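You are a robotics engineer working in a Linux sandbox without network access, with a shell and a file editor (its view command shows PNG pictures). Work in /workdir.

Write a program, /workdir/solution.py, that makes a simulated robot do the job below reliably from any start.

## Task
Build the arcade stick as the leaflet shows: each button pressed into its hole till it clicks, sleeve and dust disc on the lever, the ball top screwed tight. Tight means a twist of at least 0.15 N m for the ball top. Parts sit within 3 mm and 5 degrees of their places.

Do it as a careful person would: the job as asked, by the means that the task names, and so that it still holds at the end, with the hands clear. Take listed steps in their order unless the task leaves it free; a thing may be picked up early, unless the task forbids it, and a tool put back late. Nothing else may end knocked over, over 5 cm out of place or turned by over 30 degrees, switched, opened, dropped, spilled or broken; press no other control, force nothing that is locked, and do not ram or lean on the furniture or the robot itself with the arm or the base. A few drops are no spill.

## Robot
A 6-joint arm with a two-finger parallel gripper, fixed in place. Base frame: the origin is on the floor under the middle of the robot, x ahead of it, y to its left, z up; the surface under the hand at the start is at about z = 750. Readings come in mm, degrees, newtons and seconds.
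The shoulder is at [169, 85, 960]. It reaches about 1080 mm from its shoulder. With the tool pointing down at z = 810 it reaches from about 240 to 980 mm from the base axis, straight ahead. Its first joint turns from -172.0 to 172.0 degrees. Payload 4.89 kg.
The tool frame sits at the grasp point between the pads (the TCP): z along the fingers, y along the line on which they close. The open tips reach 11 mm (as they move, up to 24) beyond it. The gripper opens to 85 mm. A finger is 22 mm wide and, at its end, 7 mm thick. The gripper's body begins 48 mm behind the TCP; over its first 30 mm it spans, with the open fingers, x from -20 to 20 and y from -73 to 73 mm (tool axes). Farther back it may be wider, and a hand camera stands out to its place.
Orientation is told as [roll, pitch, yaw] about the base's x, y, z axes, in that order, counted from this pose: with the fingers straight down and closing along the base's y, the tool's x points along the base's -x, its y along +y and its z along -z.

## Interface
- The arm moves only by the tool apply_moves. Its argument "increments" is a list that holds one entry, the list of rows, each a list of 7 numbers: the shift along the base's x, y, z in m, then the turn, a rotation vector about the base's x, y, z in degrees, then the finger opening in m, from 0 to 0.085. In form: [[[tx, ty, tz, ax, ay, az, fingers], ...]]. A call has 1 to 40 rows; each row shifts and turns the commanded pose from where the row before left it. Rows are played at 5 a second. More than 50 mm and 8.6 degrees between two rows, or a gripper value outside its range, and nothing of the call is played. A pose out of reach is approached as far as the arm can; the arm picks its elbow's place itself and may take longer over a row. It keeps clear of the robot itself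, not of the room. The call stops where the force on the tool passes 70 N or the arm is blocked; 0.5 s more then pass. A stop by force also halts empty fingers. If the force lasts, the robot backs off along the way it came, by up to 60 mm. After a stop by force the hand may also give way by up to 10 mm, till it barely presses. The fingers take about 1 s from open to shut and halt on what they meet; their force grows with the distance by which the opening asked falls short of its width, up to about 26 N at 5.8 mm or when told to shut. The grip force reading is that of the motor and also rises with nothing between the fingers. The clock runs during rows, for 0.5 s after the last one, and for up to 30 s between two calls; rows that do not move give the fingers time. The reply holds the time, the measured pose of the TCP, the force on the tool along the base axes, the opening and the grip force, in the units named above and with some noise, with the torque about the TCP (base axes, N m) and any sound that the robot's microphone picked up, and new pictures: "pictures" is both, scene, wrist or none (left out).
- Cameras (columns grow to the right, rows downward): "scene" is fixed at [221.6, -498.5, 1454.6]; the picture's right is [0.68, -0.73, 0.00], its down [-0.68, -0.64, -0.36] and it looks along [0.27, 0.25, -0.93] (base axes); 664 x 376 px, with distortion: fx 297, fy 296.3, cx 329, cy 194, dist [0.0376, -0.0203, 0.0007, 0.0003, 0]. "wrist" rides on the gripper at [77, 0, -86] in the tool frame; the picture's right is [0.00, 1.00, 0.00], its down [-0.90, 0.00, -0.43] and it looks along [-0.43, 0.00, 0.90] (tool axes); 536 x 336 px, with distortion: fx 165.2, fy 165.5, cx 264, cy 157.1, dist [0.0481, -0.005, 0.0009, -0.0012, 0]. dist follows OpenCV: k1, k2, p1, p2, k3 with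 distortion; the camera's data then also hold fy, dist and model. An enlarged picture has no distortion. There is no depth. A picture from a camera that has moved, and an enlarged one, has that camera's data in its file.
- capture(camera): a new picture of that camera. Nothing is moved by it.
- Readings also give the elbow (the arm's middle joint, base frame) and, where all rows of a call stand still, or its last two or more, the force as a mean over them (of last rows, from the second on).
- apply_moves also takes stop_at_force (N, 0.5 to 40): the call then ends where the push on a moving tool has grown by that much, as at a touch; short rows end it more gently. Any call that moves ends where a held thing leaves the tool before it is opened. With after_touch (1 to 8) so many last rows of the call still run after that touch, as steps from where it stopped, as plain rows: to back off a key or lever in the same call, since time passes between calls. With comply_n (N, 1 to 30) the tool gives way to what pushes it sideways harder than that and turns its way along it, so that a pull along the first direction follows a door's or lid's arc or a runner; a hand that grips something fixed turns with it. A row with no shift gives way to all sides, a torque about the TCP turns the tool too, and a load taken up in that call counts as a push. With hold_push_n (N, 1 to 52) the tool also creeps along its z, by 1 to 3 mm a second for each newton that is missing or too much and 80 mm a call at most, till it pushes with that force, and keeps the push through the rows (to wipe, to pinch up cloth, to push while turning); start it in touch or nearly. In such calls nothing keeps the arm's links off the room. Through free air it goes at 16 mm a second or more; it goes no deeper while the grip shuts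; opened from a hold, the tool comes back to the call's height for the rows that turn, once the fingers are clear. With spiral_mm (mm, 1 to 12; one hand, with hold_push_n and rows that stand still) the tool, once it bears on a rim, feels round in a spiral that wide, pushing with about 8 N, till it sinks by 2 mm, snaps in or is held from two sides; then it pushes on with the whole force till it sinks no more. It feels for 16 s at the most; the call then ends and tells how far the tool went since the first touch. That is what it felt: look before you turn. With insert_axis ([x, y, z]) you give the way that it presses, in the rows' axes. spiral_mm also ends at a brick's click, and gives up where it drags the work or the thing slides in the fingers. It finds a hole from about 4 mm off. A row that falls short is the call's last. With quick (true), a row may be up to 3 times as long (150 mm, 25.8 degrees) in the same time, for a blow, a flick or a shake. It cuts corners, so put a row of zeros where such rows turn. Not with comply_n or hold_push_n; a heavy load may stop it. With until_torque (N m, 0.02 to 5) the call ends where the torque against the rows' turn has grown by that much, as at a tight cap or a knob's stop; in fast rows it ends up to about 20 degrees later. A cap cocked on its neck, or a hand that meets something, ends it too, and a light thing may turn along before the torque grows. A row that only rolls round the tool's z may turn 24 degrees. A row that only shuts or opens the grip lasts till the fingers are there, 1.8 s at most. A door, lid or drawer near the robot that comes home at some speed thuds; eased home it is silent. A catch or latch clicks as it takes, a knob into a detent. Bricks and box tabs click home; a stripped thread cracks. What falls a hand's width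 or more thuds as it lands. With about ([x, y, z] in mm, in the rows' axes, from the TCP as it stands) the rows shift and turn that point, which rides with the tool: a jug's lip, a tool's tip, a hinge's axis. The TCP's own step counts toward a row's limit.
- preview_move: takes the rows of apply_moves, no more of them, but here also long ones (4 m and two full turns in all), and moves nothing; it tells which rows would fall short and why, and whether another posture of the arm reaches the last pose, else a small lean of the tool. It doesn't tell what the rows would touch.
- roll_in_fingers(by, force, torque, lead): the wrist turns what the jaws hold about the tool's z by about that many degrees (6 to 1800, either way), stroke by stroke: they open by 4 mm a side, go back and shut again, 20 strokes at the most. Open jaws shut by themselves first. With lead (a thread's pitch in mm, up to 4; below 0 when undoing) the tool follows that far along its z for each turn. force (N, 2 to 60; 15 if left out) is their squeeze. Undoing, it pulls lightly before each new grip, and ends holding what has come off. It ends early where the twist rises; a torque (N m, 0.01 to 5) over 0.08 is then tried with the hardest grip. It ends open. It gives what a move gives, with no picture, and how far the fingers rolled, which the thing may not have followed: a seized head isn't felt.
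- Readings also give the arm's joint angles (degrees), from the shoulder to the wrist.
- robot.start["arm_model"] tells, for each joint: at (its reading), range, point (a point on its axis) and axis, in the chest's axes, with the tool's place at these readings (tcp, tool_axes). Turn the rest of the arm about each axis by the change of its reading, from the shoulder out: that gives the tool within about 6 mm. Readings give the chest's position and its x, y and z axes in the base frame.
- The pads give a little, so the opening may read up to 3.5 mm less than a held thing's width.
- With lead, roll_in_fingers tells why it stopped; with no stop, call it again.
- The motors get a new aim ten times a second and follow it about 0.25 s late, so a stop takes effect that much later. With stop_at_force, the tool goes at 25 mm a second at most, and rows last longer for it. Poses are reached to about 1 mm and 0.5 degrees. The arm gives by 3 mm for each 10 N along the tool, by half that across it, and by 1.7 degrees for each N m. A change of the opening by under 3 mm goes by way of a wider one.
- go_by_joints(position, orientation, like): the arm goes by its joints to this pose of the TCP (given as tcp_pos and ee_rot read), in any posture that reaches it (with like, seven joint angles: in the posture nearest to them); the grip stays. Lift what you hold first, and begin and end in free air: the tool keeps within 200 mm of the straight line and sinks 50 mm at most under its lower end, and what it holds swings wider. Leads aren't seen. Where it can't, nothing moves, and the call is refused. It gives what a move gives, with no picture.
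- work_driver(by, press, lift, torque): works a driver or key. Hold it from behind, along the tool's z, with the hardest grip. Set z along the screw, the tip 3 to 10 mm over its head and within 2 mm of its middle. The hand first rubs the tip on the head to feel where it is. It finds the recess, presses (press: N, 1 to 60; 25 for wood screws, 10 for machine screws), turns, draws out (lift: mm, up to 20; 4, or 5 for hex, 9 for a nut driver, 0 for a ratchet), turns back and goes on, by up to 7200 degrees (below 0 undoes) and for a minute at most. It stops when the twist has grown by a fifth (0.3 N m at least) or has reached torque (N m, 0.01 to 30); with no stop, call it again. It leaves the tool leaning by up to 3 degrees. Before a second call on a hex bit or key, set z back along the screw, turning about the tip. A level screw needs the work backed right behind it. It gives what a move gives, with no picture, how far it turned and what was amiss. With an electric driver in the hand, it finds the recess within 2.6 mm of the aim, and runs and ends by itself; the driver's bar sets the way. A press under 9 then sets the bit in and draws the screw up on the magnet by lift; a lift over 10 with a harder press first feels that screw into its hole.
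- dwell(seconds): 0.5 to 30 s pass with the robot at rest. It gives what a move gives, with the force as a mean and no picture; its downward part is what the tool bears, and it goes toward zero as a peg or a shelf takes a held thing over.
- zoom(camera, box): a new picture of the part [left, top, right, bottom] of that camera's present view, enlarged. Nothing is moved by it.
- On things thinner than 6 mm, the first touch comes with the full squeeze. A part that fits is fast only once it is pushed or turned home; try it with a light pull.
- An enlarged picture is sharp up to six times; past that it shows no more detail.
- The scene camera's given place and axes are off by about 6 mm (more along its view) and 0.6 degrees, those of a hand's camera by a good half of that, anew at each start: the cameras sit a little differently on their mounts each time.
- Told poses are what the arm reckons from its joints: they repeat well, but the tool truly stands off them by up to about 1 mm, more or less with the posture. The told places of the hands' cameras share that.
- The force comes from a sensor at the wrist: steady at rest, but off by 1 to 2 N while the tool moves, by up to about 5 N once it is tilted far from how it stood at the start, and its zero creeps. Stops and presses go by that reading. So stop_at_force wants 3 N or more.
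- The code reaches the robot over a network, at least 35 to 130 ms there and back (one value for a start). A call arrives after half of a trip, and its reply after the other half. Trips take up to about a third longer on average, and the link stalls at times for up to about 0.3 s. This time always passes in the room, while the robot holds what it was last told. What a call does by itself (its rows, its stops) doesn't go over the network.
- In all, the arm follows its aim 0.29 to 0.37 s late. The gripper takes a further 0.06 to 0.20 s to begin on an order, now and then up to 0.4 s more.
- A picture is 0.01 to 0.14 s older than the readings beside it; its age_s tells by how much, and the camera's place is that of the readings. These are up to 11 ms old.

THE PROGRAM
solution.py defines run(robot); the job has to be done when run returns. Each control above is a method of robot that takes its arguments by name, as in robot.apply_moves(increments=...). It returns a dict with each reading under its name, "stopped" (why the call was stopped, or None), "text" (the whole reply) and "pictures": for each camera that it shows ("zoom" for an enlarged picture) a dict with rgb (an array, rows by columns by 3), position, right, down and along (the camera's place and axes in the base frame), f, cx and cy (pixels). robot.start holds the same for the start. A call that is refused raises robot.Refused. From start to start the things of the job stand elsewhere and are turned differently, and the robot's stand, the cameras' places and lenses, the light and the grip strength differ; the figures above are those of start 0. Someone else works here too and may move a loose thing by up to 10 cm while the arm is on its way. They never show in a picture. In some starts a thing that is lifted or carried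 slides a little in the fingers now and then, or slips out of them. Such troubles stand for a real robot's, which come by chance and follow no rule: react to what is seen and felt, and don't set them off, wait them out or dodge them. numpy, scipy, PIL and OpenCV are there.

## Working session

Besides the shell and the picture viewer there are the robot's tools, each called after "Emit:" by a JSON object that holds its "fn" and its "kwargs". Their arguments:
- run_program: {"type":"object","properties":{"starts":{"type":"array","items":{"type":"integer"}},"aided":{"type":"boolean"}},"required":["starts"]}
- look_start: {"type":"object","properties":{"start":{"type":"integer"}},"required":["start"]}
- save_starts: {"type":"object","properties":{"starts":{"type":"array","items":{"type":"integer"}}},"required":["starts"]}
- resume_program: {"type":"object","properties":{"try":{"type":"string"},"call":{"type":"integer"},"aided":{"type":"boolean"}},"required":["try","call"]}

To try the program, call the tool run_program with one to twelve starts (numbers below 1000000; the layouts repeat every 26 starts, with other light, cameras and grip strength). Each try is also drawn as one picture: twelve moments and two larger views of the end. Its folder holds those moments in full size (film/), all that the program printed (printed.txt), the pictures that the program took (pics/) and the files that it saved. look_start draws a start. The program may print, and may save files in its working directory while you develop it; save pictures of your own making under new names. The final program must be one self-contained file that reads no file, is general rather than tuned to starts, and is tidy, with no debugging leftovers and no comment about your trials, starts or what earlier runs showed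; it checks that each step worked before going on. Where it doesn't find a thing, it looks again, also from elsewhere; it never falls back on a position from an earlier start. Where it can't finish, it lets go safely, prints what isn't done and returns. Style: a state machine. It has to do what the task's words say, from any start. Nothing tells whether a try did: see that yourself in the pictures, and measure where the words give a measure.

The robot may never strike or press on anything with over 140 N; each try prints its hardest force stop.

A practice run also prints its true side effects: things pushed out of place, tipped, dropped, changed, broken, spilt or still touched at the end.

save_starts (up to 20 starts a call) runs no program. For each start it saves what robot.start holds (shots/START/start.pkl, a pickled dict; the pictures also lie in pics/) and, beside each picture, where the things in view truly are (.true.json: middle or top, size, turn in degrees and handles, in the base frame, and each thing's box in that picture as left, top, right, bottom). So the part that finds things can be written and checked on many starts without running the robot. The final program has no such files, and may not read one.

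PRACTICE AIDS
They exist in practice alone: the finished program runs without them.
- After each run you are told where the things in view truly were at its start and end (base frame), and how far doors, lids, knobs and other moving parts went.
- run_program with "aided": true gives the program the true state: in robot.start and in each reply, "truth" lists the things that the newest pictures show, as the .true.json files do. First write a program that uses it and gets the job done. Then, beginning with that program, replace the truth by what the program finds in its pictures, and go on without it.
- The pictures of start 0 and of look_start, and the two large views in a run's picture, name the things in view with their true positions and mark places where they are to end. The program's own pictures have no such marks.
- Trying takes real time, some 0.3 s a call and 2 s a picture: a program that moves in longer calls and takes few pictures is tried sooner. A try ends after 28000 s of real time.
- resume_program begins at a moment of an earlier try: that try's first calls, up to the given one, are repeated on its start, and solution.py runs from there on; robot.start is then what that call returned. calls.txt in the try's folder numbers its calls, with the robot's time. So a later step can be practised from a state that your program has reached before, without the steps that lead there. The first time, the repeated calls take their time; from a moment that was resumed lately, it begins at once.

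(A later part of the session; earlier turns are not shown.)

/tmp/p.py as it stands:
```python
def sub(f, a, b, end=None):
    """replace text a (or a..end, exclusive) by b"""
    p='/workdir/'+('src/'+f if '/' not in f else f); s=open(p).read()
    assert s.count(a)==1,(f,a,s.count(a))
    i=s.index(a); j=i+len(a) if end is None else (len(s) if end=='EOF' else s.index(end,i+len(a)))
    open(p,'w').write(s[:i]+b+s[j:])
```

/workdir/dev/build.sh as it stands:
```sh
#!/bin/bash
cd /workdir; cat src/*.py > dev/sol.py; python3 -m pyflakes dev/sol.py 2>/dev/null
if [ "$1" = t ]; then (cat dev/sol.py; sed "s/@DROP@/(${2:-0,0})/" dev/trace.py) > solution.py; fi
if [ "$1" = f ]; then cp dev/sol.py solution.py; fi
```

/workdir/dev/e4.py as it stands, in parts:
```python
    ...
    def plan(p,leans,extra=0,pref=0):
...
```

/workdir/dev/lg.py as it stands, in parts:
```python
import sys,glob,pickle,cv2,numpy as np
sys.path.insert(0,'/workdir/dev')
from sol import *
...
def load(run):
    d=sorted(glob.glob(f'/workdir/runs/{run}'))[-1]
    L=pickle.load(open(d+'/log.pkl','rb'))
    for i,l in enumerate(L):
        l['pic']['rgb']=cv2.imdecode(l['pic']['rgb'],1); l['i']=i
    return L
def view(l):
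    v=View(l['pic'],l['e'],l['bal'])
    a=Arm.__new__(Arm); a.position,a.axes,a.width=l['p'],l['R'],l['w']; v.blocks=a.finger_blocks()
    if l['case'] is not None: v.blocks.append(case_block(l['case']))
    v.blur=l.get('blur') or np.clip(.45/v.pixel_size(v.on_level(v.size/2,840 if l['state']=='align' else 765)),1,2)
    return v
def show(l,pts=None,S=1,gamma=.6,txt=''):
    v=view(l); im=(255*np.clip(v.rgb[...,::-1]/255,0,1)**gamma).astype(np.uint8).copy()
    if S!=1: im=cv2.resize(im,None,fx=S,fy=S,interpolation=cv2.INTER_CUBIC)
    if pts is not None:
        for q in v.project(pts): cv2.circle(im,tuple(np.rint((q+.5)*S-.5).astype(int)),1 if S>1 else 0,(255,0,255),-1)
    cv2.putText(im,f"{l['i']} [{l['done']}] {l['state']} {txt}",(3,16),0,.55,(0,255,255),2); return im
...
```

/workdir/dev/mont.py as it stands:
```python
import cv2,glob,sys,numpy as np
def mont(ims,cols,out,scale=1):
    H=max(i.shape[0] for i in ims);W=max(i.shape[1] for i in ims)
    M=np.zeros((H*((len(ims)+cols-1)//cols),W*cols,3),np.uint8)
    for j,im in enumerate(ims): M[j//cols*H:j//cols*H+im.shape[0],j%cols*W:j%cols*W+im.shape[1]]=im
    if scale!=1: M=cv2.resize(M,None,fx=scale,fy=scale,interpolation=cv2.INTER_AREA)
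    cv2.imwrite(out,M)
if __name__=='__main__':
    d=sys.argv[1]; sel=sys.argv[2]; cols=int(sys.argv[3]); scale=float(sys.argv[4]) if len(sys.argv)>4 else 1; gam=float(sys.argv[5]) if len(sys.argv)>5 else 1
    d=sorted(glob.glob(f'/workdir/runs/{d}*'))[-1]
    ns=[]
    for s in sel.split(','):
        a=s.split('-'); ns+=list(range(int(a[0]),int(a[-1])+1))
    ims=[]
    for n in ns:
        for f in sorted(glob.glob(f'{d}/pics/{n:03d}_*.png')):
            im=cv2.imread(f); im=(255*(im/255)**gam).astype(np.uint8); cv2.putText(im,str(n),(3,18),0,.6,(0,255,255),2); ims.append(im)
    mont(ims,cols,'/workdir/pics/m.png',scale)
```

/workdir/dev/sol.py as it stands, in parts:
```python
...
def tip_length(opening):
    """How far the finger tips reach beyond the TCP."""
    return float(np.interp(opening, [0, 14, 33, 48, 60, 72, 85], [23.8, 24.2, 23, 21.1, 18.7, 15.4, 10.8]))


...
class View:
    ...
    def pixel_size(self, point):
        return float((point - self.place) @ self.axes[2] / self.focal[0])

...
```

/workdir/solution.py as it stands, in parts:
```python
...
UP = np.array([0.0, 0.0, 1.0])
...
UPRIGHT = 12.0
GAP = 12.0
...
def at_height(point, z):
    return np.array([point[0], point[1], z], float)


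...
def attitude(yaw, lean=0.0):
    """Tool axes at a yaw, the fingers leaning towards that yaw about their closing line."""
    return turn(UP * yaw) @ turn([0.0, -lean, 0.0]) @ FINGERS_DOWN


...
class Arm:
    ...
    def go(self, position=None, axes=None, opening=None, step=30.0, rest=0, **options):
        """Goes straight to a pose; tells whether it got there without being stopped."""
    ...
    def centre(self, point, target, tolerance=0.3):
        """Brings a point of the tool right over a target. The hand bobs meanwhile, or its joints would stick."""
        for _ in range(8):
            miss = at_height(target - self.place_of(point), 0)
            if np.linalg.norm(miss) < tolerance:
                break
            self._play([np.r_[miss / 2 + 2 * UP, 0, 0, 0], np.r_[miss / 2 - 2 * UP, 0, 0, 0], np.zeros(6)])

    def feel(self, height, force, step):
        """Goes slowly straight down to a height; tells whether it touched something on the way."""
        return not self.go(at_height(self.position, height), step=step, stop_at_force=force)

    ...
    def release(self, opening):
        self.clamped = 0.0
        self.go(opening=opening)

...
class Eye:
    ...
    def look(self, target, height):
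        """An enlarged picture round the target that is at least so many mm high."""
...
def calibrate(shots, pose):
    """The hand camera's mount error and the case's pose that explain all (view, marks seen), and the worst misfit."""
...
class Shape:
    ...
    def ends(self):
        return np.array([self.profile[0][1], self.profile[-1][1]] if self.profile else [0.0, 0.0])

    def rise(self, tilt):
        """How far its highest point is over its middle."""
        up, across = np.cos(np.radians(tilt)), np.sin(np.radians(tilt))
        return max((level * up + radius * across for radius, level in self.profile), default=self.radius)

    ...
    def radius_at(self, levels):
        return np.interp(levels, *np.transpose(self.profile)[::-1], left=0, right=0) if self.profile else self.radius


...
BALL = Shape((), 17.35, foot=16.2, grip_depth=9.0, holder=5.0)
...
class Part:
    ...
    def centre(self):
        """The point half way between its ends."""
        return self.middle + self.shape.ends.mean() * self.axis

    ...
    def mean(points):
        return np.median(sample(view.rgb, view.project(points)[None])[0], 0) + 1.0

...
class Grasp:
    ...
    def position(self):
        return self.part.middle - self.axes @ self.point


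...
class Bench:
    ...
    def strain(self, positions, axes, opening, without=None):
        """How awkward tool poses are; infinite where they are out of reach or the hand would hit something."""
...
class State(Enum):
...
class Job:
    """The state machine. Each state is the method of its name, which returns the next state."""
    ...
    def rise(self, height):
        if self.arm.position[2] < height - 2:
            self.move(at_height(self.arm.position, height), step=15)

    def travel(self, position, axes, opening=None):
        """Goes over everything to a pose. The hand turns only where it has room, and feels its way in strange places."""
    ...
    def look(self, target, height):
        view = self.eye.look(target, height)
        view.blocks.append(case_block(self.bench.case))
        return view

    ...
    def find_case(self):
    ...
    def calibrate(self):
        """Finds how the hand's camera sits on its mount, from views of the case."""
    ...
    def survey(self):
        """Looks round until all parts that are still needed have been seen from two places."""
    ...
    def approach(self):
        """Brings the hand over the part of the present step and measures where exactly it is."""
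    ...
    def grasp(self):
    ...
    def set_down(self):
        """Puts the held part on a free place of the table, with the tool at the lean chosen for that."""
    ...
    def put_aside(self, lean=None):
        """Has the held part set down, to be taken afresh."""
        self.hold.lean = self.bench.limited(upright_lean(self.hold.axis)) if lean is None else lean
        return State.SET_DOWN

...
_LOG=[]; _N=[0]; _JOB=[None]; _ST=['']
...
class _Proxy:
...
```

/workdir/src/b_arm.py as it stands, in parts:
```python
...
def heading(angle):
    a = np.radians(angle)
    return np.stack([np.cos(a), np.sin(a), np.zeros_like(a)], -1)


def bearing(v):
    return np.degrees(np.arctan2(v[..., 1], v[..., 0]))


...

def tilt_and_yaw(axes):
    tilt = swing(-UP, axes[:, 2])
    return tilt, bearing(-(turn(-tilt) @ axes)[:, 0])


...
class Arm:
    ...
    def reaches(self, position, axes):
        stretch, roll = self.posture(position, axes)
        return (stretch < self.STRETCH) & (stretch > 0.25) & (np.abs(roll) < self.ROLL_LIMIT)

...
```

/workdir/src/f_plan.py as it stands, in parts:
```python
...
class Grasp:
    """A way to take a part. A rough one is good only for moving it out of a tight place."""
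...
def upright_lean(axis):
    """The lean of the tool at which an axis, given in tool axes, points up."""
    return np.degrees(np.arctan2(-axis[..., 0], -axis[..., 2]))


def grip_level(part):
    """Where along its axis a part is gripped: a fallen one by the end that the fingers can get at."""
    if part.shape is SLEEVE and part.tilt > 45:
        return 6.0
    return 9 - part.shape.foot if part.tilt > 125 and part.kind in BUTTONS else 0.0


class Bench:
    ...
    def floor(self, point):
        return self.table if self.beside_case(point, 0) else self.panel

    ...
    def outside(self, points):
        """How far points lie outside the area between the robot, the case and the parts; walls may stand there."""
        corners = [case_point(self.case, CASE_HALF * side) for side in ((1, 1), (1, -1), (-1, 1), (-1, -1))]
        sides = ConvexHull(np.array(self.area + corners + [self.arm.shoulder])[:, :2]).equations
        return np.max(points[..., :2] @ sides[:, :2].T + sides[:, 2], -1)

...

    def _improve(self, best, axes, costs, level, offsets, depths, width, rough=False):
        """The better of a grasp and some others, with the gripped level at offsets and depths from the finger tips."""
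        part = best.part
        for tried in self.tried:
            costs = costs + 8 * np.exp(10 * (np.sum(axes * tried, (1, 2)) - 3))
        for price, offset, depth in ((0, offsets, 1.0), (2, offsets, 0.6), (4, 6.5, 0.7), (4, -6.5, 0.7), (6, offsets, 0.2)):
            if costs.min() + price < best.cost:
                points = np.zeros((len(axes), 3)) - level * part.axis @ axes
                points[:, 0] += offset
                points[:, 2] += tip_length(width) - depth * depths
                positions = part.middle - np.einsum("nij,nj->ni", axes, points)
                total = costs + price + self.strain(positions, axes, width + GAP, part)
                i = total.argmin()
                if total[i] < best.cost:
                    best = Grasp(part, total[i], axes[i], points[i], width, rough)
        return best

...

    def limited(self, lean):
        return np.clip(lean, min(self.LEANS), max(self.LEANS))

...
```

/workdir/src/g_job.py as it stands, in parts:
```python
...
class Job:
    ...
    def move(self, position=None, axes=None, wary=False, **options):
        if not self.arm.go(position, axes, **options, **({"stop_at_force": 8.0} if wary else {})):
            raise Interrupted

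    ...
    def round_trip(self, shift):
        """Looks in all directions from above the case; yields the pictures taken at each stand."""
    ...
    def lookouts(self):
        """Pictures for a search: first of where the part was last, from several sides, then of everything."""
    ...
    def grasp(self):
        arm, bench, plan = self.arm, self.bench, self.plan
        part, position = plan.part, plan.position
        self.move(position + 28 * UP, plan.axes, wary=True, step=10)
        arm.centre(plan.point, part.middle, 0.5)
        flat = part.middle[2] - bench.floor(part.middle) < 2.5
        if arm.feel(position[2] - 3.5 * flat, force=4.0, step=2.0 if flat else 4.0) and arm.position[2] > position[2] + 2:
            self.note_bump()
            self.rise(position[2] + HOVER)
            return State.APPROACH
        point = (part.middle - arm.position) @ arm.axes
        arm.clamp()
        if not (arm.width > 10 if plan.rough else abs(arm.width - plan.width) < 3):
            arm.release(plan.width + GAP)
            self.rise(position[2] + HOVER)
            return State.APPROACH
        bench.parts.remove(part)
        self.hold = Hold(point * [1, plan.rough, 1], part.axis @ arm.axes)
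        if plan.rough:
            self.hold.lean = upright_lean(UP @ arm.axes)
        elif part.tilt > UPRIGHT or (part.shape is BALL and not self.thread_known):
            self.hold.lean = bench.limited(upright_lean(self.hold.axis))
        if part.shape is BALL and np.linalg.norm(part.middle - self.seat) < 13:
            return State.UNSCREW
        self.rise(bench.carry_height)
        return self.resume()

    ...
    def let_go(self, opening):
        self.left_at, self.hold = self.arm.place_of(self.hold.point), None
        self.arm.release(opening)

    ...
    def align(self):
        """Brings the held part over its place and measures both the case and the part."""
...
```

```bash
cd /workdir && grep -E "XX|TOUCH|measure|^\[\{" runs/015_start5/printed.txt | cut -c1-330; python3 - <<'E'
import sys; sys.path.insert(0,'dev')
from lg import *
L=load('015_start5'); n=len(L)
mont([show(l) for l in L[n-28:]],7,'/workdir/pics/m.png',.4)
E
```

```text
      measure disc[832.2 263.5 764.3]t0b0s0.90
   #91 appl p=[707.5 329.9 774.6] w=36.7 F=[0.6 0.  1. ] row 8: TOUCH 
      measure disc[709.4 329.8 751.3]t0b0s0.83
   #100 appl p=[709.4 329.6 771.3] w=49.9 F=[0.3 0.5 0.6] row 15: TOUCH 
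XX A touch True 771.3 F0 [0.3, 0.5, 0.6] then z 776.3 w 0.0 F [-1.1, -0.8, 10.6] 21.2
XX   lifted w 0.0 stopped in row 4: the held thing left the tool; the commanded pose is now the measured one [array(None, dtype=object)]
   #107 appl p=[708.9 330.5 776.4] w=0.0 F=[0.1 0.7 0.5] row 6: TOUCH 
XX   after [array(None, dtype=object)] [709.4 329.8 751.3]
      measure disc[708.1 334.4 751.4]t0b0s0.84
   #114 appl p=[707.8 334.1 772.5] w=43.2 F=[ 0.   0.6 -0.1] row 14: TOUCH 
XX B touch True 772.5 F0 [0.0, 0.6, -0.1] then z 776.4 w 0.0 F [-0.4, -0.5, 7.9] 20.8
XX   lifted w 0.0 stopped in row 4: the held thing left the tool; the commanded pose is now the measured one [array(None, dtype=object)]
   #121 appl p=[708.2 334.1 776.4] w=0.0 F=[0.3 0.6 0.3] row 6: TOUCH 
XX   after [array(None, dtype=object)] [708.1 334.4 751.4]
      measure disc[706.1 341.8 751.3]t0b0s0.85
      measure disc[705.9 342.  751.3]t0b0s0.83
   #130 appl p=[705.7 341.9 771.5] w=49.9 F=[0.1 1.4 0.2] row 14: TOUCH 
XX D touch True 771.5 F0 [-1.2, 1.1, 4.4] then z 776.1 w 0.0 F [-1.9, 0.9, 12.5] 9.0
XX   lifted w 0.0 stopped in row 5: the held thing left the tool; the commanded pose is now the measured one [array(None, dtype=object)]
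   #138 appl p=[706.1 341.4 776.4] w=0.0 F=[0.4 0.8 0.8] row 6: TOUCH 
XX   after [array(None, dtype=object)] [705.9 342.  751.3]
      measure disc[705.2 345.7 751.3]t0b0s0.81
   #146 appl p=[705.9 345.8 772.5] w=43.7 F=[0.  0.4 1.2] row 14: TOUCH 
XX D2 touch True 772.5 F0 [-1.3, 0.2, 4.6] then z 776.4 w 0.0 F [-0.5, -1.6, 11.1] 20.5
XX   lifted w 0.0 stopped in row 5: the held thing left the tool; the commanded pose is now the measured one [array(None, dtype=object)]
   #154 appl p=[705.3 346.5 776.3] w=0.0 F=[0.4 0.6 0.8] row 7: TOUCH 
XX   after [array(None, dtype=object)] [705.2 345.7 751.3]
      measure disc[703.9 349.4 751.3]t0b0s0.84
   #164 appl p=[704.  349.8 772.6] w=43.2 F=[-0.2  0.7  0.4] row 15: TOUCH 
XX E touch True 772.6 F0 [-0.2, 0.7, 0.4] then z 773.7 w 36.5 F [0.0, 0.4, 2.5] 0.1
XX   lifted w 36.5 None [array(None, dtype=object)]
   #171 appl p=[703.9 349.6 773.7] w=36.5 F=[0.2 0.3 1.1] row 10: TOUCH 
XX   after [array(None, dtype=object)] [703.9 349.4 751.3]
      measure disc[703.5 350.2 751.3]t0b0s0.84
   #182 appl p=[703.5 350.2 772.5] w=43.7 F=[0.4 0.9 0.8] row 14: TOUCH 
XX E2 touch True 772.5 F0 [-0.8, -0.4, 4.3] then z 774.4 w 35.5 F [-1.1, 0.0, 9.0] 1.7
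XX   lifted w 34.8 None [array(None, dtype=object)]
   #190 appl p=[703.4 350.2 775.3] w=34.8 F=[0.  0.6 1.4] row 9: TOUCH 
XX   after [array(None, dtype=object)] [703.5 350.2 751.3]
      measure disc[702.6 352.7 751.3]t0b0s0.83
   #197 appl p=[702.9 352.6 772.2] w=45.6 F=[0.4 0.2 1.5] row 15: TOUCH 
XX C touch True 772.2 F0 [0.4, 0.2, 1.5] then z 776.1 w 0.0 F [-1.2, 0.2, 5.9] 21.9
XX   lifted w 0.0 stopped in row 4: the held thing left the tool; the commanded pose is now the measured one [array(None, dtype=object)]
   #204 appl p=[703.3 352.4 776.4] w=0.0 F=[-0.1  0.8  1.2] row 5: TOUCH 
XX   after [array(None, dtype=object)] [702.6 352.7 751.3]
[{'name': 'arcade stick case', 'centre': [534.0, 320.0, 792.0], 'size': [240.0, 160.0, 84.0], 'yaw': -169.0, 'tilt': 0, 'foot_top_z': [750.0, 834.0]}]
```

View /workdir/pics/m.png

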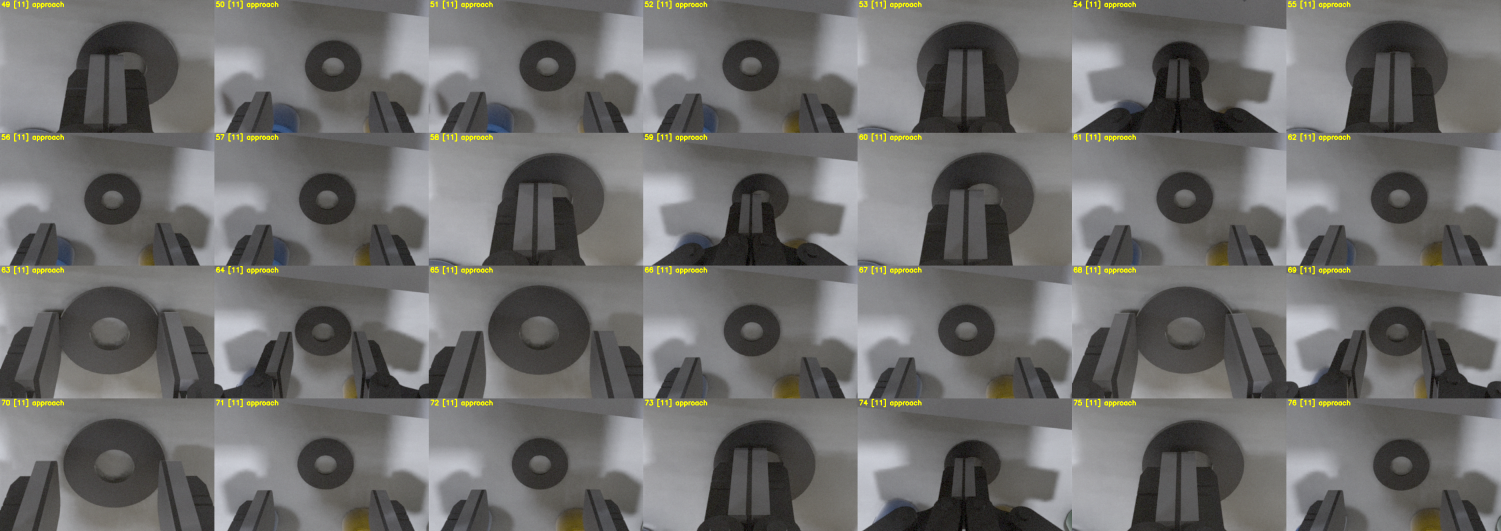

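```bash
cd /workdir && python3 - <<'E'
import sys; sys.path.insert(0,'dev')
from lg import *
L=load('015_start5')
ims=[]
for i in (63,68,65):
    l=L[i]; v=view(l); print(i,l['w'],l['p'],v.pixel_size(l['p']))
    pts=np.array([l['p']+l['R']@[x,s*(l['w']/2+d),tip_length(l['w'])-e] for s in(-1,1) for x in (-11,11) for d in (0,7) for e in (0,10)])
    im=show(l,pts,3,.5); ims.append(im[150:800,100:800]); ims.append(im[150:800,850:1550])
mont(ims,3,'/workdir/pics/m.png',.7)
E
```

```text
63 36.5 [704.4 349.5 773.7] 0.12732876867551626
68 35.5 [703.5 351.2 774.4] 0.12678772797695445
65 36.5 [703.9 349.7 787.4] 0.11654920590483853
```

View /workdir/pics/m.png

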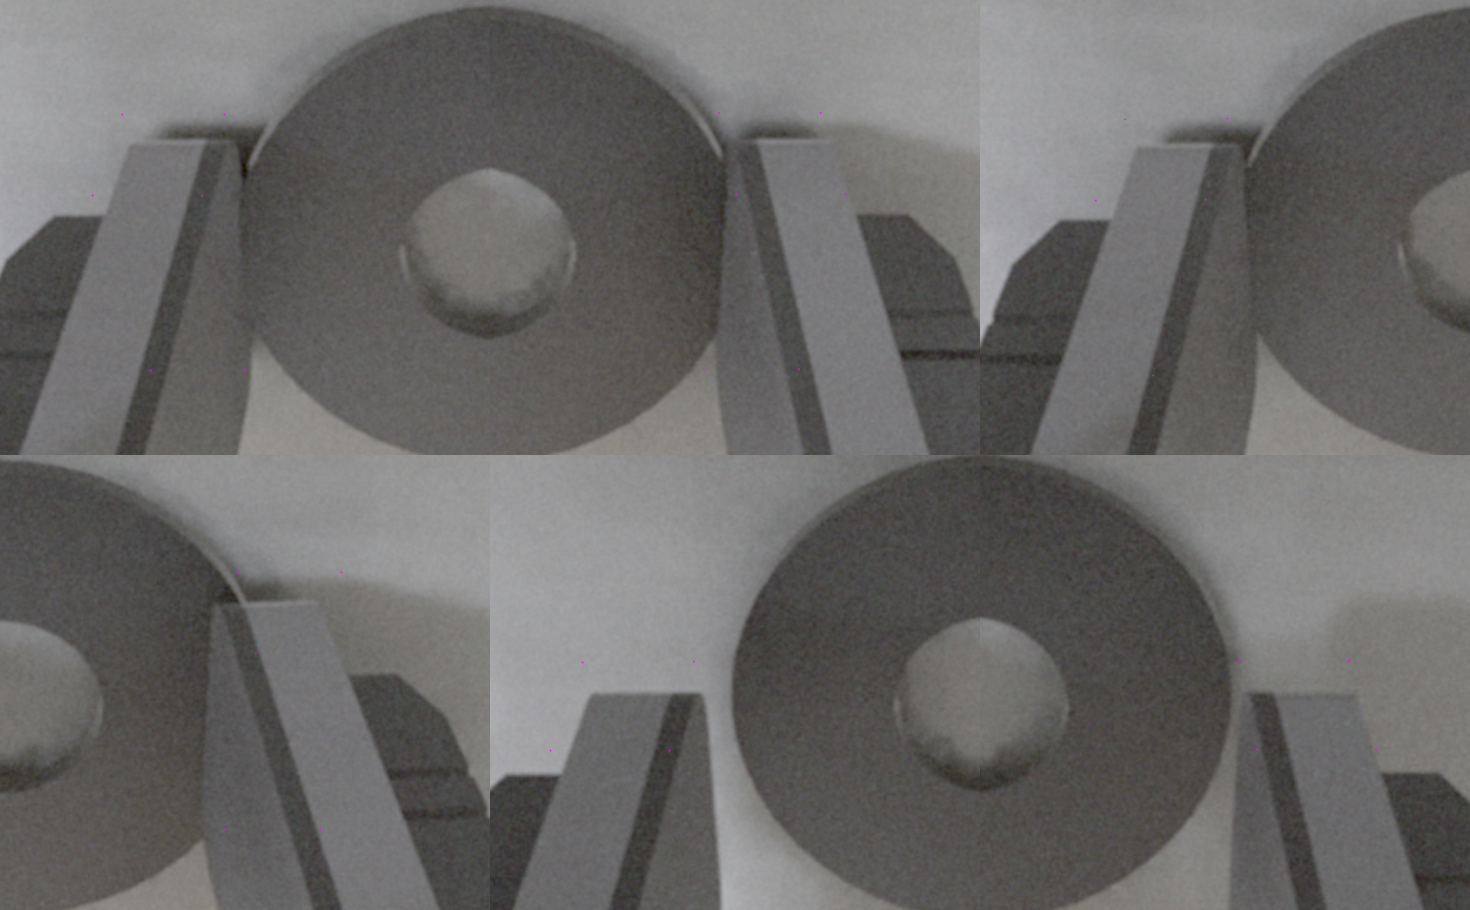

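```bash
cd /workdir && cat > dev/x_disc.py <<'E'

# ======== experiment: pinching the flat disc
def run(robot):
    r=_Proxy(robot); j=Job(r); a=j.arm; b=j.bench
    try:
        j.find_case(); j.calibrate(); j.survey(); b.done=11; b.__class__.filled=property(lambda s:0)
        while j.approach() is not State.GRASP: pass
        j.grasp(); j.put_aside(); j.set_down()
        def truth():
            j.look(b.parts[-1].middle,50)
            return [(t['centre'],t['tilt']) for t in _LOG[-1]['truth'] if 'disc' in t['name']][:1]
        for lean,extra,shut in ((0,7,36.5),(0,7,0),(-20,0,0),(-20,2,35.5),(-35,0,0),(-35,2,35.5),(-50,0,0),(-50,2,35.5),(-60,1,0),(-60,1,35.5)):
            for _ in range(4):
                if j.approach() is State.GRASP: break
            part=j.plan.part
            axes=np.array([attitude(y,lean) for y in range(0,360,6)])
            s=np.sign(-(UP@axes[0])[0]) if lean else 0
            corner=np.array([s*11,0,tip_length(38)])
            pos=at_height(part.middle,b.table)-axes@corner
            c=b.strain(pos+2*UP,axes,46,part); i=c.argmin()
            if not np.isfinite(c[i]): print('XX no room',lean); continue
            axes,pos=axes[i],pos[i]
            j.travel(pos+25*UP,axes,46); a.centre(corner,part.middle,.4)
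            t=a.feel(pos[2]-6,force=4.0,step=2.0); z=a.position[2]
            if extra: a.go(a.position-extra*UP,rest=1)
            f0=a.reply['contact_force']
            a.go(opening=shut); a.go(rest=2)
            print('XX',lean,extra,shut,f'c{c[i]:.1f} touch',t,f'{z-pos[2]:.1f}','F0',f0,f'then {a.position[2]-pos[2]:.1f}','w',a.width,'F',a.reply['contact_force'],a.reply['gripper_force'])
            j.look(part.middle,50)
            a.go(a.position+20*UP,step=5,rest=2); print('XX   lifted w',a.width,bool(a.stopped),truth())
            a.feel(z-3,force=3.0,step=2.0); a.release(50); j.rise(z+45)
    finally:
        _pickle.dump(_LOG,open('log.pkl','wb')); print(' '*4000)
E
dev/build.sh t; cat dev/x_disc.py >> solution.py
```

```text
(no output)
```

Emit:
{"fn": "run_program", "kwargs": {"starts": [5], "aided": true}}

```text
start 5: the program ran to its end; ended at 386 s after 216 calls; force stops 0; side effects: none; picture: runs/016_start5/film.png
truly, at the start (base frame, mm): arcade stick case middle [534.0, 320.0, 792.0], turned -169.0 degrees; lever sleeve middle [603.0, 508.0, 762.0], turned -164.0 degrees; dust disc middle [832.0, 263.0, 764.0], turned -83.0 degrees; blue arcade button middle [760.0, 318.0, 766.0], turned -95.0 degrees; red arcade button middle [849.0, 621.0, 766.0], turned -1.0 degrees; yellow arcade button middle [824.0, 566.0, 766.0], turned 3.0 degrees; green arcade button middle [768.0, 661.0, 766.0], turned 16.0 degrees; red arcade button middle [763.0, 253.0, 766.0], turned 41.0 degrees; yellow arcade button middle [742.0, 393.0, 766.0], turned -15.0 degrees; green arcade button middle [721.0, 455.0, 766.0], turned -85.0 degrees; blue arcade button middle [803.0, 497.0, 766.0], turned -179.0 degrees; small white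 button middle [798.0, 373.0, 764.0], turned -91.0 degrees; small white button middle [646.0, 494.0, 764.0], turned -27.0 degrees; ball top middle [839.0, 206.0, 772.0], turned -83.0 degrees; thumb nut middle [575.0, 179.0, 756.0], turned -90.0 degrees; thumb nut middle [575.0, 129.0, 756.0], turned -90.0 degrees
truly, at the end (base frame, mm): arcade stick case middle [534.0, 320.0, 792.0], turned -169.0 degrees; lever sleeve middle [603.0, 508.0, 762.0], turned -164.0 degrees; dust disc middle [672.0, 408.0, 751.0], turned -94.0 degrees; blue arcade button middle [760.0, 318.0, 766.0], turned -95.0 degrees; red arcade button middle [849.0, 621.0, 766.0], turned -1.0 degrees; yellow arcade button middle [824.0, 566.0, 766.0], turned 3.0 degrees; green arcade button middle [768.0, 661.0, 766.0], turned 16.0 degrees; red arcade button middle [763.0, 253.0, 766.0], turned 41.0 degrees; yellow arcade button middle [742.0, 393.0, 766.0], turned -15.0 degrees; green arcade button middle [721.0, 455.0, 766.0], turned -85.0 degrees; blue arcade button middle [803.0, 497.0, 766.0], turned -179.0 degrees; small white button middle [646.0, 494.0, 764.0], turned -27.0 degrees; ball top middle [839.0, 206.0, 772.0], turned -83.0 degrees; lever parts holder middle [833.0, 252.0, 757.0], turned -83.0 degrees; thumb nut middle [625.0, 179.0, 756.0], turned -90.0 degrees; round cell middle [696.0, 171.0, 764.0], turned -90.0 degrees
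```

```bash
cd /workdir && grep -E "XX|Error" runs/016_start5/printed.txt | cut -c1-230
```

```text
XX 0 7 36.5 c0.0 touch True -0.4 F0 [-3.0, 2.8, 15.2] then 0.7 w 37.9 F [-2.4, -0.1, 16.2] 6.1
XX   lifted w 37.2 True [([678.0, 400.0, 751.0], 0)]
XX 0 7 0 c0.0 touch True -0.4 F0 [-4.6, -1.3, 14.6] then 3.7 w 0.0 F [-0.3, -0.1, 21.6] 7.0
XX   lifted w 0.5 True [([676.0, 400.0, 751.0], 0)]
XX -20 0 0 c0.0 touch True -0.4 F0 [-0.5, 0.5, 1.1] then 3.5 w 0.0 F [-0.9, 0.9, 0.1] 25.6
XX   lifted w 0.0 False [([672.0, 407.0, 751.0], 0)]
XX -20 2 35.5 c0.0 touch True -0.4 F0 [-1.3, 1.3, 5.0] then 0.8 w 37.2 F [-0.8, 0.5, 7.1] 3.4
XX   lifted w 36.7 False [([673.0, 404.0, 768.0], 0)]
XX -35 0 0 c0.0 touch True -0.4 F0 [-0.2, 1.8, 1.2] then 0.6 w 36.7 F [-1.4, 2.0, 3.3] 30.6
XX   lifted w 36.7 False [([673.0, 405.0, 770.0], 0)]
XX -35 2 35.5 c0.0 touch True -0.4 F0 [-1.5, 1.2, 5.2] then 0.8 w 36.7 F [1.1, 0.8, 7.2] 2.8
XX   lifted w 36.7 False [([672.0, 406.0, 768.0], 0)]
XX -50 0 0 c9.9 touch True -0.1 F0 [-1.0, 3.3, 2.8] then 0.8 w 37.2 F [-0.8, 3.0, 4.5] 30.7
XX   lifted w 37.2 False [([672.0, 407.0, 770.0], 0)]
XX -50 2 35.5 c9.9 touch True -0.2 F0 [-2.2, 3.5, 6.9] then 0.5 w 37.2 F [-0.2, 1.7, 9.2] 5.4
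XX   lifted w 37.2 False [([672.0, 408.0, 768.0], 0)]
XX no room -60
XX no room -60
```

```bash
cd /workdir && cp -r src bak/src_c && python3 - <<'E'
import sys; sys.path.insert(0,'/workdir/dev')
from p import sub
sub('f_plan.py','    def _improve(','''    def _improve(self, best, axes, costs, level, width, pad_spots, rough=False):
        """The better of a grasp and some others. A pad spot is (extra cost, offset, distance from the finger tips)."""
        part = best.part
        for tried in self.tried:
            costs = costs + 8 * np.exp(10 * (np.sum(axes * tried, (1, 2)) - 3))
        for price, offset, depth in pad_spots:
            if costs.min() + price < best.cost:
                points = -level * part.axis @ axes
                points[:, 0] += offset
                points[:, 2] += tip_length(width) - depth
                positions = part.middle - np.einsum("nij,nj->ni", axes, points)
                total = costs + price + self.strain(positions, axes, width + GAP, part)
                i = total.argmin()
                if total[i] < best.cost:
                    best = Grasp(part, total[i], axes[i], points[i], width, rough)
        return best

    def lies_flat(self, part):
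        return part.middle[2] - self.floor(part.middle) < 2.5

    def plan_grasp(self, part):
        """The best way to take a part so that it can then be stood upright, or as nearly so as the hand can lean."""
        shape, level, best = part.shape, grip_level(part), Grasp(part)
        yaws = bearing(part.axis) + np.arange(0.0, 360.0, 6.0)
        if self.lies_flat(part):
            # Only a finger's corner gets low enough for the rim of a flat disc.
            axes = attitudes(yaws, (36, -36, -43, -50))
            leans = upright_lean(UP @ axes)
            corner = (0, 11 * np.sign(leans), 0.0)
            return self._improve(best, axes, np.abs(leans) / 10, -shape.foot, 2 * shape.radius, [corner])
        axes = attitudes(yaws, (0,) if shape is BALL and part.tilt < UPRIGHT else self.LEANS)
        askew = np.degrees(np.arcsin(np.abs(part.axis @ axes)[:, 1])) / (12 if shape is BALL else 3)
        axes, askew = axes[askew < 4], askew[askew < 4]
        now, later = upright_lean(UP @ axes), upright_lean(part.axis @ axes)
        feasible = self.limited(later)
        left = np.abs(later - feasible)
        costs = (now / 15) ** 2 + askew ** 2 + left / 3 + 15 * (left > max(22, part.tilt - 68))
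        slant_now, slant_later = np.sin(np.radians([now, feasible]))
        offset, depth = 4.75 * (slant_now + slant_later), shape.grip_depth * (1 - 0.3 * np.abs(slant_now))
        best = self._improve(best, axes, costs, level, 2 * shape.radius_at(level), [
            (0, offset, depth), (2, offset, 0.6 * depth), (4, 6.5, 0.7 * depth), (4, -6.5, 0.7 * depth),
            (6, offset, 0.2 * depth)])
        if 45 < part.tilt < 135 and shape is not BALL:
            axes = attitudes(yaws, (0, 15, -15))
            best = self._improve(best, axes, np.full(len(axes), 45.0), shape.ends.mean(), 2 * part.spread - 4,
                                 [(0, 0.0, 5.0), (3, 0.0, 2.0), (4, 6.5, 4.0), (4, -6.5, 4.0)], rough=True)
        return best

''',end='    def limited(')
sub('b_arm.py','def tilt_and_yaw(axes):','''def attitudes(yaws, leans):
    return np.array([attitude(yaw, lean) for lean in leans for yaw in yaws])


def tilt_and_yaw(axes):''') if 'def tilt_and_yaw' in open('src/b_arm.py').read() else None
sub('g_job.py','        flat = part.middle[2] - bench.floor(part.middle) < 2.5\n','        flat = bench.lies_flat(part)\n')
E
grep -n "def limited" -B3 -A3 src/f_plan.py; grep -n "def attitudes" src/*.py; cat dev/p.py
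cat > dev/x_drop.py <<'E'

# ======== experiment: drop everything and take labelled pictures
def run(robot):
    r=_Proxy(robot); j=Job(r); a=j.arm; b=j.bench
    names=dict(white='white',sleeve='sleeve',disc='disc',ball='ball top')
    try:
        j.find_case(); j.calibrate(); j.survey(); b.__class__.filled=property(lambda s:0)
        kit=[p.middle.copy() for p in b.parts]; fallen=[]
        for step in (0,1,10,11,12,2,3,4,5):
            b.done=step; b.bumps=[(c,18.,c[2]+18) for c in fallen]; b.tried=[]
            try:
                if not any(j.approach() is State.GRASP for _ in range(3)): continue
                if j.grasp() is State.APPROACH: continue
                j.hold.lean=None
                j.align()
            except Interrupted: pass
            if a.clamped: j.let_go(60)
            elif j.hold: j.let_go(20)
            a.go(a.position+20*UP,rest=10); _ST[0]='data'
            seen=None
            for n,v in zip(range(3),j.lookouts()):
                c=[np.array(t['centre']) for t in _LOG[-1]['truth'] if names.get(j.kind,j.kind+' arcade') in t['name']]
                c=[x for x in c if all(np.linalg.norm(x-y)>12 for y in [p.centre for p in b.parts]+fallen)]
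                if c:
                    seen=c[0]; j.look(seen+r.rng.uniform(-8,8,3)*[1,1,0],100); _LOG[-1]['close']=(j.kind,seen)
                    if n==0:
                        asides=[a.position+side*a.axes[:,1] for side in (-90,90)]
                        j.move(min(asides,key=lambda p:b.outside(p)+999*~a.reaches(p,a.axes)),rest=2)
                        j.look(seen,100); _LOG[-1]['close']=(j.kind,seen)
            print('XX',j.kind,seen,j.left_at)
            if seen is not None: fallen.append(seen)
        _ST[0]='round'
        for views in j.round_trip(45*heading(137.)): pass
    finally:
        _pickle.dump(_LOG,open('log.pkl','wb')); print(' '*4000)
E
dev/build.sh t 1,1; cat dev/x_drop.py >> solution.py
```

```text
188-                                 [(0, 0.0, 5.0), (3, 0.0, 2.0), (4, 6.5, 4.0), (4, -6.5, 4.0)], rough=True)
189-        return best
190-
191:    def limited(self, lean):
192-        return np.clip(lean, min(self.LEANS), max(self.LEANS))
193-
194-    def plan_setting(self, hold, target, opening, axes):
src/b_arm.py:51:def attitudes(yaws, leans):
def sub(f, a, b, end=None):
    """replace text a (or a..end, exclusive) by b"""
    p='/workdir/'+('src/'+f if '/' not in f else f); s=open(p).read()
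    assert s.count(a)==1,(f,a,s.count(a))
    i=s.index(a); j=i+len(a) if end is None else (len(s) if end=='EOF' else s.index(end,i+len(a)))
    open(p,'w').write(s[:i]+b+s[j:])
```

Emit:
{"fn": "run_program", "kwargs": {"starts": [42,43,44,47,48,50], "aided": true}}

```text
start 42: the program ran to its end; ended at 587 s after 330 calls; force stops 0; side effects: none; picture: runs/017_start42/film.png
truly, at the start (base frame, mm): arcade stick case middle [529.0, 364.0, 792.0], turned -93.0 degrees; lever sleeve middle [677.0, 586.0, 762.0], turned -99.0 degrees; dust disc middle [732.0, 246.0, 764.0], turned -81.0 degrees; blue arcade button middle [657.0, 494.0, 766.0], turned -96.0 degrees; red arcade button middle [737.0, 470.0, 766.0], turned 148.0 degrees; yellow arcade button middle [388.0, 465.0, 766.0], turned 133.0 degrees; green arcade button middle [551.0, 598.0, 766.0], turned -156.0 degrees; red arcade button middle [659.0, 245.0, 766.0], turned 58.0 degrees; yellow arcade button middle [691.0, 338.0, 766.0], turned 7.0 degrees; green arcade button middle [728.0, 645.0, 766.0], turned -102.0 degrees; blue arcade button middle [623.0, 561.0, 766.0], turned 12.0 degrees; small white button middle [667.0, 410.0, 764.0], turned -5.0 degrees; small white button middle [733.0, 414.0, 764.0], turned 170.0 degrees; ball top middle [740.0, 189.0, 772.0], turned -81.0 degrees; thumb nut middle [475.0, 179.0, 756.0], turned -90.0 degrees; thumb nut middle [475.0, 129.0, 756.0], turned -90.0 degrees
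truly, at the end (base frame, mm): arcade stick case middle [529.0, 364.0, 792.0], turned -93.0 degrees; lever sleeve middle [669.0, 556.0, 756.0], turned -122.0 degrees; dust disc middle [630.0, 339.0, 751.0], turned -84.0 degrees; blue arcade button middle [727.0, 534.0, 766.0], turned -137.0 degrees; red arcade button middle [738.0, 472.0, 766.0], turned 151.0 degrees; yellow arcade button middle [388.0, 465.0, 766.0], turned 133.0 degrees; green arcade button middle [524.0, 684.0, 766.0], turned -167.0 degrees; red arcade button middle [696.0, 246.0, 766.0], turned 104.0 degrees; yellow arcade button middle [671.0, 332.0, 766.0], turned -39.0 degrees; green arcade button middle [728.0, 645.0, 766.0], turned -102.0 degrees; blue arcade button middle [623.0, 561.0, 766.0], turned 12.0 degrees; small white button middle [702.0, 433.0, 764.0], turned -96.0 degrees; small white button middle [582.0, 303.0, 809.0], turned 177.0 degrees; ball top middle [768.0, 256.0, 767.0], turned -50.0 degrees; thumb nut middle [475.0, 179.0, 756.0], turned -90.0 degrees; thumb nut middle [525.0, 179.0, 756.0], turned -90.0 degrees

start 43: the program ran to its end; ended at 591 s after 335 calls; force stops 0; side effects: none; picture: runs/017_start43/film.png
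truly, at the start (base frame, mm): arcade stick case middle [495.0, 408.0, 792.0], turned -96.0 degrees; lever sleeve middle [645.0, 475.0, 762.0], turned -154.0 degrees; dust disc middle [723.0, 317.0, 764.0], turned -86.0 degrees; blue arcade button middle [653.0, 352.0, 766.0], turned -85.0 degrees; red arcade button middle [628.0, 536.0, 766.0], turned 19.0 degrees; yellow arcade button middle [722.0, 585.0, 766.0], turned -16.0 degrees; green arcade button middle [460.0, 609.0, 766.0], turned -86.0 degrees; red arcade button middle [648.0, 294.0, 766.0], turned 62.0 degrees; yellow arcade button middle [620.0, 416.0, 766.0], turned 96.0 degrees; green arcade button middle [653.0, 608.0, 766.0], turned 167.0 degrees; blue arcade button middle [691.0, 412.0, 766.0], turned 0.0 degrees; small white button middle [642.0, 735.0, 764.0], turned 58.0 degrees; small white button middle [716.0, 463.0, 764.0], turned -96.0 degrees; ball top middle [744.0, 528.0, 767.0], turned 144.0 degrees; thumb nut middle [475.0, 229.0, 756.0], turned -90.0 degrees; thumb nut middle [525.0, 229.0, 756.0], turned -90.0 degrees
truly, at the end (base frame, mm): arcade stick case middle [495.0, 408.0, 792.0], turned -96.0 degrees; lever sleeve middle [532.0, 483.0, 812.0], turned -158.0 degrees; dust disc middle [531.0, 441.0, 801.0], turned -68.0 degrees; blue arcade button middle [586.0, 271.0, 768.0], turned 173.0 degrees; red arcade button middle [524.0, 405.0, 816.0], turned 11.0 degrees; yellow arcade button middle [763.0, 560.0, 766.0], turned -62.0 degrees; green arcade button middle [460.0, 609.0, 766.0], turned -86.0 degrees; red arcade button middle [648.0, 294.0, 766.0], turned 62.0 degrees; yellow arcade button middle [621.0, 416.0, 766.0], turned 96.0 degrees; green arcade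 button middle [579.0, 468.0, 816.0], turned 173.0 degrees; blue arcade button middle [691.0, 412.0, 766.0], turned 0.0 degrees; small white button middle [594.0, 530.0, 764.0], turned 45.0 degrees; small white button middle [592.0, 415.0, 763.0], turned 99.0 degrees; ball top middle [648.0, 433.0, 766.0], turned -91.0 degrees; thumb nut middle [475.0, 229.0, 756.0], turned -90.0 degrees; thumb nut middle [525.0, 229.0, 756.0], turned -90.0 degrees

start 44: the program ran to its end; ended at 577 s after 329 calls; force stops 0; side effects: none; picture: runs/017_start44/film.png
truly, at the start (base frame, mm): arcade stick case middle [327.0, -534.0, 792.0], turned -83.0 degrees; lever sleeve middle [337.0, -796.0, 762.0], turned -132.0 degrees; dust disc middle [240.0, -791.0, 764.0], turned 179.0 degrees; blue arcade button middle [357.0, -722.0, 766.0], turned 23.0 degrees; red arcade button middle [645.0, -770.0, 766.0], turned -145.0 degrees; yellow arcade button middle [633.0, -612.0, 766.0], turned 23.0 degrees; green arcade button middle [522.0, -554.0, 766.0], turned 101.0 degrees; red arcade button middle [255.0, -721.0, 766.0], turned -14.0 degrees; yellow arcade button middle [548.0, -682.0, 766.0], turned 76.0 degrees; green arcade button middle [470.0, -739.0, 766.0], turned 103.0 degrees; blue arcade button middle [414.0, -732.0, 766.0], turned 76.0 degrees; small white button middle [465.0, -632.0, 764.0], turned 91.0 degrees; small white button middle [457.0, -563.0, 764.0], turned 56.0 degrees; ball top middle [183.0, -790.0, 772.0], turned 179.0 degrees; thumb nut middle [179.0, -525.0, 756.0], turned 180.0 degrees
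truly, at the end (base frame, mm): arcade stick case middle [327.0, -534.0, 792.0], turned -83.0 degrees; lever sleeve middle [326.0, -613.0, 812.0], turned -127.0 degrees; dust disc middle [297.0, -541.0, 801.0], turned 179.0 degrees; blue arcade button middle [408.0, -809.0, 766.0], turned 23.0 degrees; yellow arcade button middle [633.0, -612.0, 766.0], turned 23.0 degrees; green arcade button middle [635.0, -581.0, 766.0], turned 61.0 degrees; red arcade button middle [254.0, -711.0, 766.0], turned -25.0 degrees; yellow arcade button middle [462.0, -570.0, 766.0], turned 11.0 degrees; green arcade button middle [470.0, -739.0, 766.0], turned 103.0 degrees; blue arcade button middle [414.0, -732.0, 766.0], turned 76.0 degrees; small white button middle [477.0, -635.0, 764.0], turned 89.0 degrees; small white button middle [594.0, -471.0, 763.0], turned 76.0 degrees; ball top middle [237.0, -605.0, 766.0], turned 150.0 degrees; thumb nut middle [179.0, -525.0, 756.0], turned 180.0 degrees; thumb nut middle [179.0, -575.0, 756.0], turned 180.0 degrees; thumb nut middle [129.0, -525.0, 756.0], turned 180.0 degrees

start 47: the program ran to its end; ended at 472 s after 287 calls; force stops 0; side effects: none; picture: runs/017_start47/film.png
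truly, at the start (base frame, mm): arcade stick case middle [575.0, 216.0, 792.0], turned -89.0 degrees; lever sleeve middle [829.0, 221.0, 762.0], turned 138.0 degrees; dust disc middle [821.0, 95.0, 764.0], turned -88.0 degrees; blue arcade button middle [693.0, 137.0, 766.0], turned -99.0 degrees; red arcade button middle [571.0, 399.0, 766.0], turned -175.0 degrees; yellow arcade button middle [682.0, 501.0, 766.0], turned -64.0 degrees; green arcade button middle [779.0, 452.0, 766.0], turned -107.0 degrees; red arcade button middle [750.0, 170.0, 766.0], turned 77.0 degrees; yellow arcade button middle [822.0, 323.0, 766.0], turned -58.0 degrees; green arcade button middle [780.0, 383.0, 766.0], turned -95.0 degrees; blue arcade button middle [711.0, 246.0, 766.0], turned 171.0 degrees; small white button middle [732.0, 363.0, 764.0], turned -5.0 degrees; small white button middle [738.0, 316.0, 764.0], turned -86.0 degrees; ball top middle [829.0, 23.0, 772.0], turned -15.0 degrees
truly, at the end (base frame, mm): arcade stick case middle [496.0, 194.0, 792.0], turned -90.0 degrees; lever sleeve middle [631.0, 398.0, 756.0], turned 159.0 degrees; dust disc middle [716.0, 167.0, 751.0], turned -67.0 degrees; blue arcade button middle [692.0, 136.0, 766.0], turned -100.0 degrees; red arcade button middle [571.0, 399.0, 766.0], turned -175.0 degrees; yellow arcade button middle [682.0, 501.0, 766.0], turned -64.0 degrees; green arcade button middle [779.0, 452.0, 766.0], turned -107.0 degrees; red arcade button middle [652.0, 189.0, 766.0], turned 153.0 degrees; yellow arcade button middle [763.0, 282.0, 766.0], turned -44.0 degrees; green arcade button middle [627.0, 164.0, 766.0], turned -93.0 degrees; blue arcade button middle [690.0, 228.0, 766.0], turned 128.0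 degrees; small white button middle [732.0, 363.0, 764.0], turned -5.0 degrees; small white button middle [738.0, 316.0, 764.0], turned -86.0 degrees; ball top middle [857.0, 45.0, 766.0], turned -123.0 degrees; thumb nut middle [575.0, 29.0, 756.0], turned -90.0 degrees; thumb nut middle [625.0, 29.0, 756.0], turned -90.0 degrees

start 48: the program ran to its end; ended at 548 s after 311 calls; force stops 0; side effects: none; picture: runs/017_start48/film.png
truly, at the start (base frame, mm): arcade stick case middle [395.0, 453.0, 792.0], turned 87.0 degrees; lever sleeve middle [648.0, 616.0, 762.0], turned 124.0 degrees; dust disc middle [730.0, 308.0, 764.0], turned -90.0 degrees; blue arcade button middle [729.0, 517.0, 766.0], turned -154.0 degrees; red arcade button middle [605.0, 509.0, 766.0], turned -13.0 degrees; yellow arcade button middle [580.0, 573.0, 766.0], turned 78.0 degrees; green arcade button middle [743.0, 451.0, 766.0], turned 79.0 degrees; red arcade button middle [633.0, 328.0, 766.0], turned 162.0 degrees; yellow arcade button middle [609.0, 440.0, 766.0], turned 84.0 degrees; green arcade button middle [538.0, 679.0, 766.0], turned -168.0 degrees; blue arcade button middle [465.0, 621.0, 766.0], turned 163.0 degrees; small white button middle [690.0, 620.0, 764.0], turned 101.0 degrees; small white button middle [673.0, 440.0, 764.0], turned 8.0 degrees; ball top middle [730.0, 251.0, 772.0], turned -90.0 degrees; round cell middle [596.0, 221.0, 764.0], turned -90.0 degrees; round cell middle [634.0, 221.0, 764.0], turned 90.0 degrees
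truly, at the end (base frame, mm): arcade stick case middle [393.0, 402.0, 792.0], turned 87.0 degrees; lever sleeve middle [631.0, 601.0, 762.0], turned 121.0 degrees; dust disc middle [700.0, 321.0, 754.0], turned -78.0 degrees; blue arcade button middle [731.0, 517.0, 766.0], turned -150.0 degrees; red arcade button middle [605.0, 509.0, 766.0], turned -13.0 degrees; yellow arcade button middle [418.0, 547.0, 766.0], turned 170.0 degrees; yellow arcade button middle [609.0, 440.0, 766.0], turned 84.0 degrees; green arcade button middle [538.0, 679.0, 766.0], turned -168.0 degrees; blue arcade button middle [411.0, 498.0, 816.0], turned 180.0 degrees; small white button middle [536.0, 543.0, 763.0], turned 85.0 degrees; small white button middle [375.0, 472.0, 814.0], turned 3.0 degrees; ball top middle [418.0, 321.0, 816.0], turned 41.0 degrees; thumb nut middle [475.0, 229.0, 756.0], turned -90.0 degrees; thumb nut middle [525.0, 229.0, 756.0], turned -90.0 degrees; thumb nut middle [475.0, 179.0, 756.0], turned -90.0 degrees; thumb nut middle [525.0, 179.0, 756.0], turned -90.0 degrees

start 50: the program ran to its end; ended at 568 s after 328 calls; force stops 0; side effects: none; picture: runs/017_start50/film.png
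truly, at the start (base frame, mm): arcade stick case middle [304.0, -502.0, 792.0], turned -38.0 degrees; lever sleeve middle [317.0, -798.0, 762.0], turned -13.0 degrees; dust disc middle [211.0, -822.0, 764.0], turned 180.0 degrees; blue arcade button middle [266.0, -759.0, 766.0], turned -165.0 degrees; red arcade button middle [429.0, -740.0, 766.0], turned 102.0 degrees; yellow arcade button middle [440.0, -807.0, 766.0], turned -141.0 degrees; green arcade button middle [539.0, -609.0, 766.0], turned 75.0 degrees; red arcade button middle [235.0, -689.0, 766.0], turned -53.0 degrees; yellow arcade button middle [608.0, -732.0, 766.0], turned 98.0 degrees; green arcade button middle [526.0, -739.0, 766.0], turned 13.0 degrees; blue arcade button middle [369.0, -771.0, 766.0], turned -14.0 degrees; small white button middle [401.0, -690.0, 764.0], turned 170.0 degrees; small white button middle [374.0, -827.0, 764.0], turned -170.0 degrees; ball top middle [154.0, -822.0, 772.0], turned 180.0 degrees
truly, at the end (base frame, mm): arcade stick case middle [304.0, -502.0, 792.0], turned -38.0 degrees; lever sleeve middle [327.0, -796.0, 762.0], turned -51.0 degrees; dust disc middle [179.0, -696.0, 751.0], turned -3.0 degrees; blue arcade button middle [303.0, -789.0, 766.0], turned -177.0 degrees; red arcade button middle [427.0, -757.0, 766.0], turned 90.0 degrees; yellow arcade button middle [456.0, -702.0, 766.0], turned -29.0 degrees; green arcade button middle [539.0, -609.0, 766.0], turned 75.0 degrees; red arcade button middle [220.0, -636.0, 766.0], turned 55.0 degrees; yellow arcade button middle [608.0, -732.0, 766.0], turned 98.0 degrees; green arcade button middle [661.0, -836.0, 766.0], turned -51.0 degrees; blue arcade button middle [366.0, -784.0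, 766.0], turned -16.0 degrees; small white button middle [390.0, -608.0, 764.0], turned -146.0 degrees; small white button middle [401.0, -631.0, 764.0], turned -129.0 degrees; ball top middle [154.0, -822.0, 772.0], turned -180.0 degrees; thumb nut middle [129.0, -575.0, 756.0], turned 180.0 degrees; thumb nut middle [79.0, -575.0, 756.0], turned 180.0 degrees
```

```bash
cd /workdir && grep -hE "XX|Error" runs/017_*/printed.txt | cut -c1-70 | paste - - - | column -t -s$'\t' | cut -c1-190
```

```text
bash: column: command not found
```

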